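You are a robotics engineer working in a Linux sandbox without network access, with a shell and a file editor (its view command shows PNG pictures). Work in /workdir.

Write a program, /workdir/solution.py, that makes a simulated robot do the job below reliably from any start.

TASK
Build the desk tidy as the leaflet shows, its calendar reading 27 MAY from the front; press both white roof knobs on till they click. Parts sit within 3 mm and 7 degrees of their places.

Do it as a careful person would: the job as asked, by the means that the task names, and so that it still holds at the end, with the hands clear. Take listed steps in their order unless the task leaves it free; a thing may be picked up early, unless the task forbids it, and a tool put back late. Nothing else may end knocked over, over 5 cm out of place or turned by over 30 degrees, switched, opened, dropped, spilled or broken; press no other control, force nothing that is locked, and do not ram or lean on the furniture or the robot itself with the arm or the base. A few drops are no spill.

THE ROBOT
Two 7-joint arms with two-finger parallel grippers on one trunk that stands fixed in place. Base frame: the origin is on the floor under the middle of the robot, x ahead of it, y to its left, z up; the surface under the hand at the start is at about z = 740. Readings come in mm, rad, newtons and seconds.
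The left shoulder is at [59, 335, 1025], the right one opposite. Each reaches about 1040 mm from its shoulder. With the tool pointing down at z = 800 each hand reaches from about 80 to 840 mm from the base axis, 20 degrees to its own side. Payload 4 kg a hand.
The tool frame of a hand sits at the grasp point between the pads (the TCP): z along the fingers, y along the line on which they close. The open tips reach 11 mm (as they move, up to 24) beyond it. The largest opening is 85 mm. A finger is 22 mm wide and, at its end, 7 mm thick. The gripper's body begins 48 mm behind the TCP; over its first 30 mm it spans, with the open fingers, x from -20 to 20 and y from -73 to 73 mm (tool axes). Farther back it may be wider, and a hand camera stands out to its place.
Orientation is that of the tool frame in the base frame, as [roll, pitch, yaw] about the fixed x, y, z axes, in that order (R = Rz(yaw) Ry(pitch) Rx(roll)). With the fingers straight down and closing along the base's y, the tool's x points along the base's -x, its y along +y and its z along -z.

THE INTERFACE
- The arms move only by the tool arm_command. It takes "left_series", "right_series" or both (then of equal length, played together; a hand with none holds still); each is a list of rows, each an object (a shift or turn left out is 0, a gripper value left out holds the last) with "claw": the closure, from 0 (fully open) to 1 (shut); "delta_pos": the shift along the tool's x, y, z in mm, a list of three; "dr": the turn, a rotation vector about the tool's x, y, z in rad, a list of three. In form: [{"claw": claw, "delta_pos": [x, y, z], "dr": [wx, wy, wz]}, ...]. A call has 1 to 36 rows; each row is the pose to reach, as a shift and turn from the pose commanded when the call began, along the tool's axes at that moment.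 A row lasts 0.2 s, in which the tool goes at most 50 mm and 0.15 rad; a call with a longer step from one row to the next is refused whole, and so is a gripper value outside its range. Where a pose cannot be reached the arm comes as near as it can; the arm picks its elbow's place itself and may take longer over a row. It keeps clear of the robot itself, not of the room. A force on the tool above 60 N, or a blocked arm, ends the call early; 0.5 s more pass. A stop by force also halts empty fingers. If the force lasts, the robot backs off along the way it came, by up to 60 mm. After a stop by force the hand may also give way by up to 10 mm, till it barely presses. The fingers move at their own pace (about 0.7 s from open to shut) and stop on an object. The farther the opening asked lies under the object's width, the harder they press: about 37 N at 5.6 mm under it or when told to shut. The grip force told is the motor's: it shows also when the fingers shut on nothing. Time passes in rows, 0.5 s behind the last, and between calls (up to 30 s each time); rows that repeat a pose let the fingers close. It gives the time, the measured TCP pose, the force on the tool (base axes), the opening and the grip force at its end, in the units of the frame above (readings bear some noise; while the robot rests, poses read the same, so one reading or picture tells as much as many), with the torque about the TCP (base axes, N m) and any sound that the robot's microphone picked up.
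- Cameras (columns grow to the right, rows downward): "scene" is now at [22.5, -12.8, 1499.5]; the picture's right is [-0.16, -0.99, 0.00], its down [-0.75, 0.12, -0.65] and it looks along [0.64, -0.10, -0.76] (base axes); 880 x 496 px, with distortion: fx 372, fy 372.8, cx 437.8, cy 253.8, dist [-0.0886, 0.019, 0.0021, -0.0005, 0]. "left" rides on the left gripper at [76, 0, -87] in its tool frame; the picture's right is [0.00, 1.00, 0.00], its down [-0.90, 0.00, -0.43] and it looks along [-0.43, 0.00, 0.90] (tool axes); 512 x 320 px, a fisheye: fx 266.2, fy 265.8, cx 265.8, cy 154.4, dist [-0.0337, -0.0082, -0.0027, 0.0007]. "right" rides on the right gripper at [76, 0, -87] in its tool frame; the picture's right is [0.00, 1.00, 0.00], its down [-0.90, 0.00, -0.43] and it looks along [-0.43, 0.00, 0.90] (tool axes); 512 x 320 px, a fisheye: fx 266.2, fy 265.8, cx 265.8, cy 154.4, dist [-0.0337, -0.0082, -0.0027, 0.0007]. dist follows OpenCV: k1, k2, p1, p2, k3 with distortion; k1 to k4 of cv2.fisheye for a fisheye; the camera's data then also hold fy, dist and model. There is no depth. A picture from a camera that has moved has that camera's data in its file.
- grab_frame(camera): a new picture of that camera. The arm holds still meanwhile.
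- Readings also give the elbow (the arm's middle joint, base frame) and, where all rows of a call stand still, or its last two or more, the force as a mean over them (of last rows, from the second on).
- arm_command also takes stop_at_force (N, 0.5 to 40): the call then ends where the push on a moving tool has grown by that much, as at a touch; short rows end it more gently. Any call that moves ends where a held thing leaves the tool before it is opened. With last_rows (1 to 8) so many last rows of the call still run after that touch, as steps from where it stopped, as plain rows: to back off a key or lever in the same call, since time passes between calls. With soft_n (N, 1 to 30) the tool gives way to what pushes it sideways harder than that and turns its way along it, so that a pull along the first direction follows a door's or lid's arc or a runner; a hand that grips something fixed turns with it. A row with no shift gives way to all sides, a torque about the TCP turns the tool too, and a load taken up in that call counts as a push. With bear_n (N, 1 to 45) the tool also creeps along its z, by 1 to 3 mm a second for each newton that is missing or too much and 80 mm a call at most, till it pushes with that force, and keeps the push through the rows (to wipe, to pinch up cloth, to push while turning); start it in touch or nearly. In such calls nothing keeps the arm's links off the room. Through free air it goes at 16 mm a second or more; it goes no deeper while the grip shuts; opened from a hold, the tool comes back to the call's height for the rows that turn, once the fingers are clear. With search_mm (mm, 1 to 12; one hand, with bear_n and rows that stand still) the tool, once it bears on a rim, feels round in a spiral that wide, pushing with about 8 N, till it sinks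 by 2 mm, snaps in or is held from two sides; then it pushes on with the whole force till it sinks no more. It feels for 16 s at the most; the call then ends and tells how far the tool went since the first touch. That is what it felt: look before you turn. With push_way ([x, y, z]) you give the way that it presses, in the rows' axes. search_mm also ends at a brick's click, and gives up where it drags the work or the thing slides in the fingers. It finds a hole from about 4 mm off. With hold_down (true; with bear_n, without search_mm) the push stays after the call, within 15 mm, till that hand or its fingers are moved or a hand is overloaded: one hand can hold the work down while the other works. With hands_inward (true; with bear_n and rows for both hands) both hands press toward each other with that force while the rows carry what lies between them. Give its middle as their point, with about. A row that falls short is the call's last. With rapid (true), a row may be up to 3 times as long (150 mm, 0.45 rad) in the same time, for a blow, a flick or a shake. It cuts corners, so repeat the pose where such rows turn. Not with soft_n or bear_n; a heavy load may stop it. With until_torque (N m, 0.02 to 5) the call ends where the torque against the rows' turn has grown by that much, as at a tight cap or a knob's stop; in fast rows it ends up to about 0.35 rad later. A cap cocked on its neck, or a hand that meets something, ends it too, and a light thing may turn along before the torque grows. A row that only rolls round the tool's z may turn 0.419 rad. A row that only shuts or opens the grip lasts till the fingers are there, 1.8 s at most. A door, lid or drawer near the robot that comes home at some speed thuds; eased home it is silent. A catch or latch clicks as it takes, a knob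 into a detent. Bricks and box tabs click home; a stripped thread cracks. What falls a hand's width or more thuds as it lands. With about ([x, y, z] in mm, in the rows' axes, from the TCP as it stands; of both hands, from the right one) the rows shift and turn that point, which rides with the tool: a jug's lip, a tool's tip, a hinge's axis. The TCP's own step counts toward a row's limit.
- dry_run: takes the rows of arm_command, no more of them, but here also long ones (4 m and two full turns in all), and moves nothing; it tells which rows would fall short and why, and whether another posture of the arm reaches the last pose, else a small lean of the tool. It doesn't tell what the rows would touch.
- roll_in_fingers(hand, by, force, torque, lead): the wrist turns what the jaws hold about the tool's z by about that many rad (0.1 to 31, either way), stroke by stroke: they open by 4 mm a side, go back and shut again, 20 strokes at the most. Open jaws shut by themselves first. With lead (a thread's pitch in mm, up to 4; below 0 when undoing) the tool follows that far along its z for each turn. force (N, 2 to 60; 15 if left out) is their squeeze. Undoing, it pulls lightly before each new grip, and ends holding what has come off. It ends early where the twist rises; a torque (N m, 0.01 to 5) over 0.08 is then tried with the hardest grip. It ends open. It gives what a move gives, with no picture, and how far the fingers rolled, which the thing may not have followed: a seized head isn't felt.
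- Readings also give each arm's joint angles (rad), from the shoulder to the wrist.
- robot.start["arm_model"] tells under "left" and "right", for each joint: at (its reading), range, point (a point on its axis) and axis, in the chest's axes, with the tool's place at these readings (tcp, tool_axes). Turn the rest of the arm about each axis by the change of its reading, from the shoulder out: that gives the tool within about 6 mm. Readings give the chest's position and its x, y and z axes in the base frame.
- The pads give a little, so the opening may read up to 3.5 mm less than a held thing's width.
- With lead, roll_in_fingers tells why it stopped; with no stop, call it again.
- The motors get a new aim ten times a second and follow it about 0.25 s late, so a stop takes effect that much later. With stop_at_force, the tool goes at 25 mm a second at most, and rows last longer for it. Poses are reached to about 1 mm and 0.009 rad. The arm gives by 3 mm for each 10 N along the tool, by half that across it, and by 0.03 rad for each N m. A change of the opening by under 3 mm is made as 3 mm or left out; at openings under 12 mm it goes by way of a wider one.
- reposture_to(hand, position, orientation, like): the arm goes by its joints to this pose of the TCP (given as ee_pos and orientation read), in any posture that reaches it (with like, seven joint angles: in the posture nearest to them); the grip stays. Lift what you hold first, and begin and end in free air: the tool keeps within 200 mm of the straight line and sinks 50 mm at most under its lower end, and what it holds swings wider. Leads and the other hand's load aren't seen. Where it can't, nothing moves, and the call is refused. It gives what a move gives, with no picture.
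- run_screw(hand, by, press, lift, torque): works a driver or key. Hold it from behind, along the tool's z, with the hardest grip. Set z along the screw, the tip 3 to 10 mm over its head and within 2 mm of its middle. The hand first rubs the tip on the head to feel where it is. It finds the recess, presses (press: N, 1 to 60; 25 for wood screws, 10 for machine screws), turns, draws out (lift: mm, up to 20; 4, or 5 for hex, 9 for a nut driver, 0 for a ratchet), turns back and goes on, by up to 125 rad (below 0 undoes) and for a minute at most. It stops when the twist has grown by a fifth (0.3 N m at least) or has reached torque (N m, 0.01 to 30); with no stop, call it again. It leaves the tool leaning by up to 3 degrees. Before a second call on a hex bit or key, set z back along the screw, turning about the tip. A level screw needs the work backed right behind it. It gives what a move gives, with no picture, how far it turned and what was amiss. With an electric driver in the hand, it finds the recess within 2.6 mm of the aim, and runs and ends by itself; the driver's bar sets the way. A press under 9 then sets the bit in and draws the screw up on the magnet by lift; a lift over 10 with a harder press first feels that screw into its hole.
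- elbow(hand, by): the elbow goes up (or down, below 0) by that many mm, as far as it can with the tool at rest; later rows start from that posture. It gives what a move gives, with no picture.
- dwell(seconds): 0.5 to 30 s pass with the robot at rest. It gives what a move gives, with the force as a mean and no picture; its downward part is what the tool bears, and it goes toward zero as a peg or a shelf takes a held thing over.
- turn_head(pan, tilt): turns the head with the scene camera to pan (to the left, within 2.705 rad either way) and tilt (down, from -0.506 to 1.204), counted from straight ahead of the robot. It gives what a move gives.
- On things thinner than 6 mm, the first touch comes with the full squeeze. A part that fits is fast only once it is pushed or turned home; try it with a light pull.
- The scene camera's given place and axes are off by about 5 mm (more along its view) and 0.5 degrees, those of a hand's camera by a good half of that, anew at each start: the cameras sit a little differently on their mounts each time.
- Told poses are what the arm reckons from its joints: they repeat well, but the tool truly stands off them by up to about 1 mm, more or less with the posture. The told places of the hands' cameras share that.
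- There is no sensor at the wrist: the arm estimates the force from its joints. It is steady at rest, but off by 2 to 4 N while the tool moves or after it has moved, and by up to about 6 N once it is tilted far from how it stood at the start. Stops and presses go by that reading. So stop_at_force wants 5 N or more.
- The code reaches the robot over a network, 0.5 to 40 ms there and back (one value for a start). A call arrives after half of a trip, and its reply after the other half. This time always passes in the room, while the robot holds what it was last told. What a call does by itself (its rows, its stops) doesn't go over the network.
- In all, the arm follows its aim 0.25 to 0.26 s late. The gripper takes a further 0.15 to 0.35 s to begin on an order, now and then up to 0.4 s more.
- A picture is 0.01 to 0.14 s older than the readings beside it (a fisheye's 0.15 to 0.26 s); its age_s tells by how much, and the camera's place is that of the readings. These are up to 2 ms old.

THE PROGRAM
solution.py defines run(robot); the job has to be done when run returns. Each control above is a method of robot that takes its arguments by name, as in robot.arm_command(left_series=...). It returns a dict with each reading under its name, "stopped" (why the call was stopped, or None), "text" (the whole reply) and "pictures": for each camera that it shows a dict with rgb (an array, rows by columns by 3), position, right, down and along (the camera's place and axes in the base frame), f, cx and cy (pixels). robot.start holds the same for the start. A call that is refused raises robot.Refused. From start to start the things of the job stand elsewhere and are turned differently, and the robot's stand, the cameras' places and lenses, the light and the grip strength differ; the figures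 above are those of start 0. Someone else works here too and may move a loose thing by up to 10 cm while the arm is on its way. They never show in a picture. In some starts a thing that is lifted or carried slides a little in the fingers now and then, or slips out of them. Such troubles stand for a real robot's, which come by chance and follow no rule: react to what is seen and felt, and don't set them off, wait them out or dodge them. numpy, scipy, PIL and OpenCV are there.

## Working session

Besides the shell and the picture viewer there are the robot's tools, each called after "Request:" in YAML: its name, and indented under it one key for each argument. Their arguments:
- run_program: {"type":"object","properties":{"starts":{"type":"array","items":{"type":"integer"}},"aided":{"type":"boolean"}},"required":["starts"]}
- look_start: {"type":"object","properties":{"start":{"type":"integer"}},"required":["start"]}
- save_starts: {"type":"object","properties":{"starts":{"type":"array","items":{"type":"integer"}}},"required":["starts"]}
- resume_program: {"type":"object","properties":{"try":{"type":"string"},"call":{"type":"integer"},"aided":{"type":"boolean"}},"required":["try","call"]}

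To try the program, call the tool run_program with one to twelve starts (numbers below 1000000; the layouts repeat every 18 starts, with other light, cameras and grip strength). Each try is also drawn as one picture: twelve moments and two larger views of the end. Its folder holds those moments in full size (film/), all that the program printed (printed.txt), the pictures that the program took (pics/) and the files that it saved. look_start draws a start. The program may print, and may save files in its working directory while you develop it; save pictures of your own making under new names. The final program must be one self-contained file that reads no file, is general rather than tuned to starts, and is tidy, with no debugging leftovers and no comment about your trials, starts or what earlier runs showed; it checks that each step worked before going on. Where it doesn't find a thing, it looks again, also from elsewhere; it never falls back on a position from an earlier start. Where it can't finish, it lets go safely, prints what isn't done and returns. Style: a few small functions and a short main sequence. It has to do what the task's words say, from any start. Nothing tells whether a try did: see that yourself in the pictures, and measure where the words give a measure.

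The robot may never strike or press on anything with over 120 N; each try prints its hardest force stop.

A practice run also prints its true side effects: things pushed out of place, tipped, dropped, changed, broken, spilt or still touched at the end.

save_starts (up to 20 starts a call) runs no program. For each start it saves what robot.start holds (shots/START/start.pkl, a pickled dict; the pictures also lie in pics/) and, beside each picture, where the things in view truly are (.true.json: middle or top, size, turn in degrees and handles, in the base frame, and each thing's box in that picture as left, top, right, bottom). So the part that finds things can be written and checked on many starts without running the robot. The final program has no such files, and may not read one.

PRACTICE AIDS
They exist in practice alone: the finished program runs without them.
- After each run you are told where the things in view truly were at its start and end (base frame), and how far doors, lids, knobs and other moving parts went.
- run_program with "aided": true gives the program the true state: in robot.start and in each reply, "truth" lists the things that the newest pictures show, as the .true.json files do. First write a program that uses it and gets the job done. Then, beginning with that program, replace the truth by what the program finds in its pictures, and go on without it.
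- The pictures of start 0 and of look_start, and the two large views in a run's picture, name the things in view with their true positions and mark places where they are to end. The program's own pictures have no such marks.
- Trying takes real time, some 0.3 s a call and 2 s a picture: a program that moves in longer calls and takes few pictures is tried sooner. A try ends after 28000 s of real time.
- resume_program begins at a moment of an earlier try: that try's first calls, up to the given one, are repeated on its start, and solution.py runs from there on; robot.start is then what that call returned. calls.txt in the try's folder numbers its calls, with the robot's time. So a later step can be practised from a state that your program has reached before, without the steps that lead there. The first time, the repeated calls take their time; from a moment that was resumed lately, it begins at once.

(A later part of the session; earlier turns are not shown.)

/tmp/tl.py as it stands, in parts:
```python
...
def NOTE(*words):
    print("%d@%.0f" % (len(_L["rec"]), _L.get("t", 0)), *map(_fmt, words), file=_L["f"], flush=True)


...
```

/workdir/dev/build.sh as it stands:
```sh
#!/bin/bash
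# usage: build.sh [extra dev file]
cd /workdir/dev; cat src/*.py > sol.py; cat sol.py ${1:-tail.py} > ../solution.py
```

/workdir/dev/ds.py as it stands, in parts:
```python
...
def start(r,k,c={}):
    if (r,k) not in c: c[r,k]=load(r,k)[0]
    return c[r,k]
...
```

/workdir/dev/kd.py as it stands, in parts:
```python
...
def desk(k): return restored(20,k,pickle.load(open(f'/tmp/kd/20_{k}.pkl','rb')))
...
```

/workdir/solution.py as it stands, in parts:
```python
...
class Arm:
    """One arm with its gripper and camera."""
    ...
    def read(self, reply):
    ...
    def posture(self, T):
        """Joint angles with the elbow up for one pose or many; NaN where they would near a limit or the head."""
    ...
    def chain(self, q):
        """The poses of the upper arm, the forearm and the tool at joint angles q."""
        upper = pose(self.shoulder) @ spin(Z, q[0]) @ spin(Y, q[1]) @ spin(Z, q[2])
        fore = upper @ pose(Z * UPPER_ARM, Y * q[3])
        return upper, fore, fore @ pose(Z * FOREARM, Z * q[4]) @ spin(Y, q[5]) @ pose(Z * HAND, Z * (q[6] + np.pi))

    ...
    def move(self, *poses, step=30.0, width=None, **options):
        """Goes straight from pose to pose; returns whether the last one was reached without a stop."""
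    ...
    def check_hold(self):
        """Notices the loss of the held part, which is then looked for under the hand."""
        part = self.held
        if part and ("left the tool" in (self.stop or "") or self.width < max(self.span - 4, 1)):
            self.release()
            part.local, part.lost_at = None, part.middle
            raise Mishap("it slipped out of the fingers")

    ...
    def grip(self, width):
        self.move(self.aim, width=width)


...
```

```bash
cd /workdir/dev && cat src/20_vision.py
```

```text
# ---------------------------------------------------------------- seeing

# Each colour as log(r / g) and log(b / g) off grey, and its least and greatest brightness over the table's.
COLOURS = {"table": (-0.13, 0.09, 0.3, 9), "blue": (-0.42, 0.38, 0, 9), "green": (-0.34, -0.38, 0, 9),
           "teal": (-0.76, -0.06, 0, 9), "pink": (0.43, 0.15, 0, 9), "purple": (0.25, 0.5, 0, 9),
           "wood": (0.15, -0.29, 0, 9), "cream": (0.08, -0.2, 0, 9), "yellow": (0.18, -0.75, 0, 9),
           "orange": (0.5, -0.55, 0, 9), "white": (0, -0.02, 0, 9), "paper": (0.02, -0.05, 0.55, 9),
           "dark": (-0.02, 0.03, 0, 0.85)}


class Camera(Body):
    """What a camera's views share: the small error of its mount, and how it shows grey and the table."""

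    def __init__(self):
        super().__init__(None, np.eye(4))
        self.grey, self.bright = None, None


def picture_pose(picture):
    u, _, vt = np.linalg.svd(np.c_[picture["right"], picture["down"], picture["along"]])
    return pose(picture["position"], u @ vt)


class View:
    """A picture with the camera's pose and lens, and the robot's hands and their loads that stand in it."""

    def __init__(self, picture, told, camera, hands=(), loads=()):
        self.told, self.camera, self.hands, self.loads = told, camera, hands, loads
        self.focal = np.array([picture["f"], picture.get("fy", picture["f"])])
        self.centre = np.array([picture["cx"], picture["cy"]])
        self.dist = np.asarray(picture.get("dist", np.zeros(5)), float)
        self.fisheye = picture.get("model") == "fisheye"
        self.rgb = cv2.GaussianBlur(picture["rgb"].astype(np.float32), (0, 0), 0.6)
        self.logs, self.maps = np.log(self.rgb + 4), {}
        self.top = np.log(np.maximum(np.percentile(self.rgb, 99.8, axis=(0, 1)), 0.8 * max(self.rgb.max(), 245)) + 4)
        if camera.grey is None:
            self.balance()

    @property
    def T(self):
        return self.told @ self.camera.T

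    @property
    def eye(self):
        return self.T[:3, 3]

    def seen_from(self, frame):
        """The same view with all poses given in another frame, for looking at the hands' loads."""
        view = copy.copy(self)
        view.told, view.loads = inv(frame) @ self.told, ()
        view.hands = [Body(hand.shape, inv(frame) @ hand.T) for hand in self.hands]
        return view

    def lens(self, q):
        """Pixels of points in the camera's own frame."""
        xy, z, k = q[..., :2], q[..., 2:], self.dist
        if self.fisheye:
            r = np.linalg.norm(xy, axis=-1, keepdims=True) + 1e-9
            t = np.minimum(np.arctan2(r, z), 1.4)
            xy = xy / r * t * np.polyval([*k[3::-1], 1], t * t)
        else:
            xy = np.clip(xy / np.maximum(z, 1e-3), -2, 2)
            r2 = (xy ** 2).sum(-1, keepdims=True)
            xy = xy * (np.polyval([k[4], k[1], k[0], 1], r2) + 2 * xy @ k[[3, 2], None]) + r2 * k[[3, 2]]
        return xy * self.focal + self.centre

    def pixels(self, points):
        return self.lens(put(inv(self.T), points))

    def slope(self, points):
        """Pixels per mm along the base's axes, as (n, 2, 3)."""
        uv = self.pixels(points[..., None, :] + np.r_[AXES, -AXES] / 2)
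        return np.swapaxes(uv[..., :3, :] - uv[..., 3:, :], -1, -2)

    def sees(self, points, bodies=()):
        uv = self.pixels(points)
        ok = (uv > 4).all(1) & (uv < np.array(self.rgb.shape[1::-1]) - 5).all(1)
        if self.fisheye:
            ok &= np.linalg.norm(uv - self.centre, axis=1) < 245
        for body in [*self.hands, *self.loads, *bodies]:
            ok[ok] = ~body.hides(points[ok], self.eye)
        return ok

    def sample(self, uv, image=None):
        return cv2.remap(self.rgb if image is None else image, np.ascontiguousarray(uv, np.float32), None,
                         cv2.INTER_LINEAR, borderMode=cv2.BORDER_REPLICATE)

    def balance(self):
        """Learns the camera's colour cast from the bluer part of the table, where it is not overexposed."""
        spots = np.mgrid[340:800:10, -350:400:10, TABLE_TOP:TABLE_TOP + 1].reshape(3, -1).T
        logs = self.sample(self.pixels(spots[self.sees(spots)])[None], self.logs)[0]
        blue = logs[:, 2] - logs[:, 0]
        self.camera.bright = np.median(logs[blue >= np.percentile(blue, 60)])
        blue[(logs > self.top - 0.05).any(1)] = -9
        table = np.median(logs[blue >= np.percentile(blue, 70)], axis=0)
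        self.camera.grey = table[[0, 2]] - table[1] - [-0.15, 0.11]

    def above_surroundings(self, level):
        around = cv2.medianBlur(np.clip(100 * level, 0, 255).astype(np.uint8), 91 if self.fisheye else 21)
        return level - around / np.float32(100)

    @cached_property
    def warmth(self):
        """How much redder and brighter each pixel is than its surroundings; shadows hardly change that."""
        return self.above_surroundings(1.2 * self.logs[..., 0] - self.logs[..., 2])

    def shadowless(self):
        """The same view with its edges taken from the warmth, weighted so that blur does not shift them."""
        view, blue = copy.copy(self), self.rgb[..., 2] + 4
        shade = 100 + 150 * np.expm1(self.warmth) * blue / cv2.GaussianBlur(blue, (0, 0), 5)
        view.rgb, view.maps = np.dstack([shade] * 3), {"white": self.likeness("white")}
        return view

    def likeness(self, colour):
        """For each pixel, how well it shows the colour, from 0 to 1."""
        if colour not in self.maps:
            *hue, least, most = COLOURS[colour]
            tint = np.insert(hue + self.camera.grey, 1, 0)
            top = self.top + (0 if colour in ("wood", "cream") else 9)
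            k = (tint - top).argmin()
            hue, seen = (logs[..., [0, 2]] - logs[..., [1]] - self.camera.grey
                         for logs in (np.minimum(self.logs[..., [k]] + tint - tint[k], top), self.logs))
            size = np.linalg.norm(hue, axis=-1, keepdims=True) + 1e-6
            depth = np.clip((seen * hue).sum(-1, keepdims=True) / size ** 2, 0.7, 1.4)
            like = np.exp(-((seen - depth * hue) ** 2 / (0.085 + 0.1 * size) ** 2).sum(-1))
            like *= np.clip((top[k] - self.logs[..., k]) / 0.06, 0, 1)
            light = np.exp(self.logs.mean(-1) - self.camera.bright)
            like *= (light > least) & (light < most)
            if colour == "white":
                like *= np.clip((self.above_surroundings(self.logs[..., 0] - 3.1) - 0.03) / 0.12, 0, 1)
                tint = np.exp(-((seen @ [0.8, 0.6]) / 0.15) ** 2) * np.clip((0.45 - seen @ [0.6, -0.8]) / 0.15, 0, 1)
                like = np.maximum(like, 0.8 * tint * np.clip((self.warmth - 0.08) / 0.15, 0, 1))
            if colour == "wood" and not self.fisheye:
                lines = cv2.morphologyEx(self.rgb[..., 2], cv2.MORPH_BLACKHAT, np.ones((9, 9))) > 40
                glare = np.clip((self.logs - self.top + 0.06) / 0.04, 0, 1).min(-1)
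                like = np.maximum(like, 0.6 * glare * ndimage.maximum_filter(lines, 21))
            self.maps[colour] = like.astype(np.float32)
        return self.maps[colour]

    def cover(self, bodies, rim=0.0, colours=None):
        """The pixels that the bodies cover, or only their boxes of some colours."""
        mask = np.zeros(self.rgb.shape[:2], np.float32)
        for body in bodies:
            for box, colour in zip(body.shape.boxes + np.tile([-rim, rim], 3), body.shape.colours):
                q = put(inv(self.T) @ body.T, np.vstack([p for p, _ in box_lines(box, 50)]))
                q = q[q[:, 2] > 0.2 * np.linalg.norm(q, axis=1)]
                if len(q) and (colours is None or colour in colours):
                    cv2.fillConvexPoly(mask, cv2.convexHull(self.lens(q).round().astype(np.int32)), 1)
        return mask

    def unexplained(self, colour, known):
        """For each pixel, how well it shows the colour where none of the known bodies accounts for that."""
        alike = [c for c in COLOURS if np.hypot(*np.subtract(COLOURS[c], COLOURS[colour])[:2]) < 0.33]
        covered = self.cover(known, 1.5 if self.fisheye else 5, {*alike} - {"table", "dark"})
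        return np.minimum(2 * self.likeness(colour), 1) * (1 - covered) * (1 - self.cover(known, 20, ["paper"]))

    def grain(self, blur):
        """Edge strength and direction about each pixel, as a vector at twice the edge's angle."""
        if blur not in self.maps:
            gx, gy = (cv2.Sobel(self.rgb, cv2.CV_32F, i, 1 - i) / 4 for i in (1, 0))
            twice = np.dstack([(gy * gy - gx * gx).sum(-1), -2 * (gx * gy).sum(-1)])
            floor = (10 + 0.1 * self.rgb.mean(-1, keepdims=True)) ** 2
            twice /= np.linalg.norm(twice, axis=-1, keepdims=True) + floor
            self.maps[blur] = cv2.GaussianBlur(twice, (0, 0), blur)
        return self.maps[blur]

    def edge_points(self, body, bodies):
        """The body's edge points that are in sight, in its own frame."""
        edges = body.shape.outline(put(inv(body.T), self.eye))
        return edges[self.sees(put(body.T, edges[:, :3]), bodies)]

    def face_points(self, body, bodies):
        """The body's surface points that face the camera in plain sight, and their colours."""
        faces, colours = body.shape.faces
        points, normals = put(body.T, faces[:, :3]), faces[:, 3:] @ body.T[:3, :3].T
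        ok = ((self.eye - points) * normals).sum(1) > 0.3 * np.linalg.norm(self.eye - points, axis=1)
        ok[ok] = self.sees(points[ok], bodies)
        return points[ok], colours[ok]

    def traces(self, T, edges):
        """Edge points in the base frame, with their slopes and their directions in the picture."""
        points = put(T, edges[:, :3])
        slope = self.slope(points)
        tangent = np.einsum("nij,nj->ni", slope, edges[:, 3:] @ T[:3, :3].T)
        return points, slope, tangent / (np.linalg.norm(tangent, axis=1, keepdims=True) + 1e-9)

    def nearest_edges(self, uv, tangent, reach):
        """Offsets across each edge point to the likeliest picture edge, and their strength (0 to 1)."""
        t = np.arange(-reach - 1.5, reach + 1.6, 0.5)
        line = uv[:, None] + t[:, None] * (tangent[:, ::-1] * [-1, 1])[:, None]
        profile = sum(self.sample(line + s * tangent[:, None]) for s in (-1.5, -0.5, 0.5, 1.5)) / 4
        step = np.linalg.norm(profile[:, 3:] - profile[:, :-3], axis=2)
        t = t[1:-2] + 0.25
        a, b, c = step[:, :-2], step[:, 1:-1], step[:, 2:]
        floor = 4 + 0.04 * profile.mean((1, 2))[:, None]
        strength = np.where((b > a) & (b >= c) & (b > floor), b / (b + 3 * floor), 0)
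        best = (strength * np.exp(-(t[1:-1] / reach) ** 2)).argmax(1)
        a, b, c, strength = (v[np.arange(len(uv)), best] for v in (a, b, c, strength))
        return t[1:-1][best] + 0.25 * (a - c) / np.minimum(a - 2 * b + c, -1e-6), strength


def motion_terms(across, points, T):
    """Pixels per shift and turn of the frame T, along its own axes."""
    g = across @ T[:3, :3]
    return np.c_[g, np.cross(put(inv(T), points), g)]


def fit(views, bodies, free, others=(), reaches=(5, 4, 3, 2, 1.5, 1.5)):
    """Moves bodies and camera mounts till the models' edges lie on those in the pictures.

    free maps each of them to its leeway (three shifts, three turns); others only hide things.
    Returns for each body which of its edge points in sight lie on a picture edge.
    """
    index = {thing: slice(6 * i, 6 * i + 6) for i, thing in enumerate(free)}
    first = {thing: thing.local for thing in free}
    prior = 1 / np.concatenate([np.broadcast_to(s, 6) for s in free.values()]) ** 2
    for k, reach in enumerate(reaches):
        if k % 3 == 0:
            shown = {(v, b): v.edge_points(b, [*bodies, *others]) for v in views for b in bodies}
        A, y, strengths, agree = [np.zeros((0, len(prior)))], [[]], [[]], {b: [[]] for b in bodies}
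        for (view, body), edges in shown.items():
            if len(edges):
                points, slope, tangent = view.traces(body.T, edges)
                offset, strength = view.nearest_edges(view.pixels(points), tangent, reach)
                across = np.einsum("ni,nij->nj", tangent[:, ::-1] * [-1, 1], slope)
                rows = np.zeros((len(points), len(prior)))
                for thing in {body, body.parent} & set(free):
                    rows[:, index[thing]] = motion_terms(across, points, thing.T)
                if view.camera in free:
                    rows[:, index[view.camera]] = -motion_terms(across, points, view.T)
                A.append(rows), y.append(offset), strengths.append(strength)
                agree[body].append((strength > 0) & (np.abs(offset) < 0.8))
        A, y, strengths = np.vstack(A), np.concatenate(y), np.concatenate(strengths)
        drift = np.concatenate([twist(inv(first[thing]) @ thing.local) for thing in free])
        step = np.zeros(len(prior))
        for scale in (reach, reach / 2, reach / 4, reach / 4):
            w = 4 * strengths / (1 + ((y - A @ step) / scale) ** 2) ** 2
            step = np.linalg.solve(A.T * w @ A + np.diag(prior), A.T @ (w * y) - prior * drift)
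        for thing, i in index.items():
            thing.local = thing.local @ pose(step[i][:3], step[i][3:])
    return [np.concatenate(agree[body]) for body in bodies]


def share(agreements):
    """The share of edge points that lie on a picture edge; a handful of points counts for little."""
    points = np.concatenate(agreements)
    return points.sum() / max(len(points), 12)


def match(view, bodies, shifts=np.zeros((1, 3)), others=(), blur=1.0):
    """How well the bodies, shifted by each of the shifts, agree with the picture's colours and edges."""
    def under(points, slope, image):
        return view.sample(view.pixels(points)[:, None] + np.swapaxes(slope @ shifts.T, 1, 2), image)

    hues, lines = [np.zeros((2, len(shifts)))], [np.zeros((4, len(shifts)))]
    for body in bodies:
        points, colours = view.face_points(body, [*bodies, *others])
        for colour in set(colours):
            some = points[colours == colour][::1 + len(points) // 100]
            hues.append(under(some, view.slope(some), view.likeness(colour)))
        edges = view.edge_points(body, [*bodies, *others])
        if len(edges):
            points, slope, t = view.traces(body.T, edges[::1 + len(edges) // 120])
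            twice = np.c_[t[:, 0] ** 2 - t[:, 1] ** 2, 2 * t[:, 0] * t[:, 1]]
            lines.append(np.maximum(np.einsum("nsk,nk->ns", under(points, slope, view.grain(blur)), twice), 0))
    return np.vstack(hues).mean(0) * np.vstack(lines).mean(0)


def search(view, bodies, starts, span, others=()):
    """Slides the first body, with its children, about each start pose; gives (score, pose), best first."""
    root, kept, found = bodies[0], bodies[0].local, []
    size = max(2 * np.linalg.norm(starts[0][:3, 3] - view.eye) / view.focal[0], span / 8)
    n = int(span / size + 0.01)
    shifts = size * np.mgrid[-n:n + 1, -n:n + 1, 0:1].reshape(3, -1).T
    for T in starts:
        root.T = T
        scores = match(view, bodies, shifts, others, blur=1.0 if span < 8 * size else 2.0)
        found.append((scores.max(), pose(shifts[scores.argmax()]) @ T))
    root.local = kept
    return sorted(found, key=lambda f: -f[0])


def blobs(view, like, shape, rest, table):
    """Places on the table, as (score, place), where a map of the picture shows a patch like a shape at any heading."""
    cell, corners = 3, put(rest, shape.hull if shape is KNOB else shape.corners)
    level = corners[:, 2].mean()
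    grid = np.moveaxis(np.mgrid[-400:400:cell, -600:600:cell, 0:1][..., 0], 0, -1) + [*table.T[:2, 3], level]
    behind = view.eye + (grid - view.eye) * (view.eye[2] - TABLE_TOP) / (view.eye[2] - level)
    seen = view.sees(grid.reshape(-1, 3)).reshape(grid.shape[:2])
    seen &= (np.abs(put(inv(table.T), behind)[..., :2]) < TABLE.hi[:2] - 12).all(-1)
    flat, best = view.sample(view.pixels(grid), like) * seen, -np.inf
    slant = np.average(grid, (0, 1), flat + 1e-9 * seen + 1e-15) - view.eye
    for turn in np.arange(0, np.pi, np.pi / 18):
        p = put(spin(Z, turn), corners - corners.mean(0))
        p = (p - p[:, 2:] * np.clip(slant / slant[2], -1.5, 1.5))[:, 1::-1] / cell
        half = int(np.abs(p).max()) + 5
        inner = np.zeros((2 * half + 1, 2 * half + 1))
        cv2.fillConvexPoly(inner, cv2.convexHull((p + half).round().astype(np.int32)), 1)
        rim = cv2.dilate(inner, np.ones((7, 7))) - inner
        best = np.maximum(best, cv2.filter2D(flat, -1, inner / inner.sum() - (1.4 if shape is KNOB else 0.7) * rim / rim.sum()))
    peaks = np.argwhere((best == cv2.dilate(best, np.ones((13, 13)))) & (best > 0.02))
    return sorted(((best[i, j], grid[i, j]) for i, j in peaks), key=lambda peak: -peak[0])


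def evidence(view, shape, table, known):
    """For each of a shape's colours a map: 1 where it shows unexplained, -1 where it lacks and nothing may hide it."""
    standing = [*view.hands, *(body for body in known if body.shape.colours[0] != "dark")]
    over_table, plain = np.pad(view.cover([table], 25)[1:-1, 1:-1], 1), 1 - view.cover(standing)
    return [over_table * (view.unexplained(colour, known) - plain * np.maximum(1 - 2 * view.likeness(colour), 0))
            for colour in np.unique(shape.faces[1])]


def aspect_match(view, maps, grain, shape, poses, near):
    """How much of the maps the shape covers at each pose, and how well its edges run along the picture's."""
    def pixels(points):
        return view.lens(points @ np.swapaxes(M[:, :3, :3], 1, 2) + M[:, None, :3, 3])

    M = inv(view.T) @ poses
    eyes = -np.einsum("nji,nj->ni", M[:, :3, :3], M[:, :3, 3]) - shape.middle
    points, colours, areas, edges = (table[(eyes @ SIGHTS.T).argmax(1)] for table in shape.aspects)
    uv, nearness = pixels(points), np.minimum(((view.eye - near) ** 2).sum() / (eyes ** 2).sum(1), 1.5)
    score = sum(view.sample(uv, layer) * (colours == i) for i, layer in enumerate(maps)).mean(1) * areas * nearness
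    if grain is not None:
        uv = pixels(edges[..., :3])
        twice = np.exp(2j * np.angle((pixels(edges[..., :3] + edges[..., 3:]) - uv) @ [1, 1j]))
        score += 3 * np.maximum((view.sample(uv, grain) @ [1, -1j] * twice).real, 0).mean(1) * np.clip(score, 0, 0.6)
    return score


def jostled(poses, about, shift, angle, random):
    """The poses, each shifted and turned at random about one of its own points."""
    moves, sizes = np.tile(np.eye(4), (len(poses), 1, 1)), random.uniform(0.2, 1, (len(poses), 1))
    moves[:, :3, :3] = Rotation.from_rotvec(random.normal(0, angle, (len(poses), 3)) * sizes).as_matrix()
    moves[:, :3, 3] = random.normal(0, shift, (len(poses), 3)) * sizes
    return poses @ pose(about) @ moves @ pose(-about)


def locate(views, shape, near, table, known):
    """Poses of any tilt near a place in which a shape fills the unexplained patches of its colours, best first."""
    def scores(poses, size):
        each = [aspect_match(view, [cv2.GaussianBlur(layer, (0, 0), 1 + 3 * size) for layer in layers],
                             view.grain(0.6 + 6 * size) if size < 0.5 else None, shape, poses, near)
                for view, layers in zip(views, maps)]
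        lowest = (poses[:, 2, :3] @ shape.hull.T).min(1) + poses[:, 2, 3] - TABLE_TOP
        astray = np.maximum(abs(lowest - 52) - 53, np.linalg.norm(poses[:, :3] @ [*shape.middle, 1] - near, axis=1) - 120)
        return (np.mean(each, 0) + np.min(each, 0)) / 2 - 0.05 * np.maximum(astray, 0)

    random, maps = np.random.default_rng(0), [evidence(view, shape, table, known) for view in views]
    poses = jostled(np.tile(pose(near + 15 * Z - shape.middle), (8000, 1, 1)), shape.middle, 45, 9, random)
    poses, angle = poses[np.argsort(-scores(poses, 1))], min(40 / shape.size.max(), 0.7)
    for count, size in (200, 1), (80, 0.5), (40, 0.35), (0, 0.3), (25, 0.2), (15, 0.08):
        poses = poses[:count] if count else np.array([T @ S for T in poses[:8] for S in [np.eye(4), *shape.flips[0]]])
        for _ in range(7):
            tries = np.r_[poses, jostled(np.tile(poses, (15, 1, 1)), shape.middle, 14 * size, angle * size, random)]
            values = scores(tries, size).reshape(16, -1)
            poses = tries.reshape(16, -1, 4, 4)[values.argmax(0), np.arange(len(poses))][np.argsort(-values.max(0))]
    NOTE("locate", values.max())
    distinct = [T for i, T in enumerate(poses) if all(misfit(T, U) > 8 for U in poses[:i])]
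    return distinct[:4] if values.max() > 0.12 else []


def hue_share(views, body, others):
    """How well the body's faces show their colours in the views, from 0 to 1."""
    found = [np.zeros(2)]
    for view in views:
        points, colours = view.face_points(body, [body, *others])
        found += [view.sample(view.pixels(points[colours == c])[None], view.likeness(c))[0] for c in set(colours)]
    return np.concatenate(found).mean()


def legibility(views, body, prints, others):
    """How well the marks on the body's faces agree with the prints, each (pose of the face, bitmap)."""
    total = 0.0
    for view, (face, marks) in itertools.product(views, prints):
        T, (h, w) = body.T @ face, marks.shape
        facing = T[:3, 2] @ unit(view.eye - T[:3, 3])
        row, column = np.mgrid[:h, :w]
        points = put(T, np.dstack([column - (w - 1) / 2, (h - 1) / 2 - row, 0 * row]) / 2)
        if facing > 0.3 and view.sees(points[::h - 1, ::w - 1].reshape(-1, 3), others).all():
            ink = cv2.morphologyEx(view.sample(view.pixels(points), view.logs).mean(-1), cv2.MORPH_BLACKHAT, np.ones((15, 15)))
            total += facing * (cv2.matchTemplate(ink, marks[2:-2, 2:-2], cv2.TM_CCOEFF_NORMED).max() ** 3 - 0.3)
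    return total


def hole_in(views, centre):
    """The direction in which a knob's hole shows as a dark spot; straight down if it does not show."""
    ways = Rotation.from_euler("ZY", np.c_[np.arange(900) * 2.4, np.arccos(np.linspace(-0.7, 1, 900))])
    spots = np.stack([ways.apply(p) for p in [7.3 * Z, *ring(6.9 * Z, Z, 4.5, 8)[:, :3]]], 1)
    total = np.zeros(len(spots))
    for view in views:
        facing = spots @ unit(view.eye - centre) / KNOB.radius
        shade = view.sample(view.pixels(centre + spots), view.logs).mean(-1)
        depth = np.where(facing[:, 1:] > 0.45, shade[:, 1:], 9).min(1) - shade[:, 0]
        total += np.where((facing[:, 0] > 0.4) & view.sees(centre + spots[:, 0]), depth - 0.1, 0)
    NOTE("hole", total.max(), unit(spots[total.argmax(), 0]))
    return unit(spots[total.argmax(), 0]) if total.max() > 0.6 else -Z
```

```bash
cd /workdir/dev && cat > x4.py <<'EOF'


CAP = 3000
_DROP = {}
_pick_up, _jump, _build = pick_up, Arm.jump, build


def _slip(arm):
    NOTE("INJECT", arm.held.name, arm.held.middle)
    span, part = arm.span, arm.held
    arm.held = None
    arm.grip(min(span + 8, 85))
    arm.move(arm.aim, arm.aim)
    arm.held = part
    arm.grip(0)
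    arm.check_hold()


def pick_up(desk, part, views):
    step = _pick_up(desk, part, views)
    how = _DROP.get(part.name)
    if how is not None and how < 0:
        del _DROP[part.name]
        _slip(step.arm)
    return step


def _jump_drop(arm, T, q=None, splits=3):
    how = _DROP.get(arm.held.name) if arm.held else None
    if how is not None and q is None and np.linalg.norm((T - arm.T)[:2, 3]) > 60:
        del _DROP[arm.held.name]
        part_way = arm.q + how * (arm.posture(T) - arm.q)
        _jump(arm, arm.chain(part_way)[2], part_way)
        _slip(arm)
    return _jump(arm, T, q, splits)


Arm.jump = _jump_drop


def build(desk):
    random = np.random.default_rng(int(abs(desk.robot.start["left_ee_pos"][0] * desk.robot.start["right_ee_pos"][1] * 100)))
    for name in random.choice(list(desk.parts), 2, replace=False):
        _DROP[name] = -1 if random.random() < 0.4 else random.uniform(0.1, 0.6)
    NOTE("DROPS", _DROP)
    _build(desk)
EOF
cat tail.py x4.py > /tmp/tl.py; ./build.sh /tmp/tl.py; python3 -c "import ast;ast.parse(open('../solution.py').read())"; cp -r src src_027
```

```text
(no output)
```

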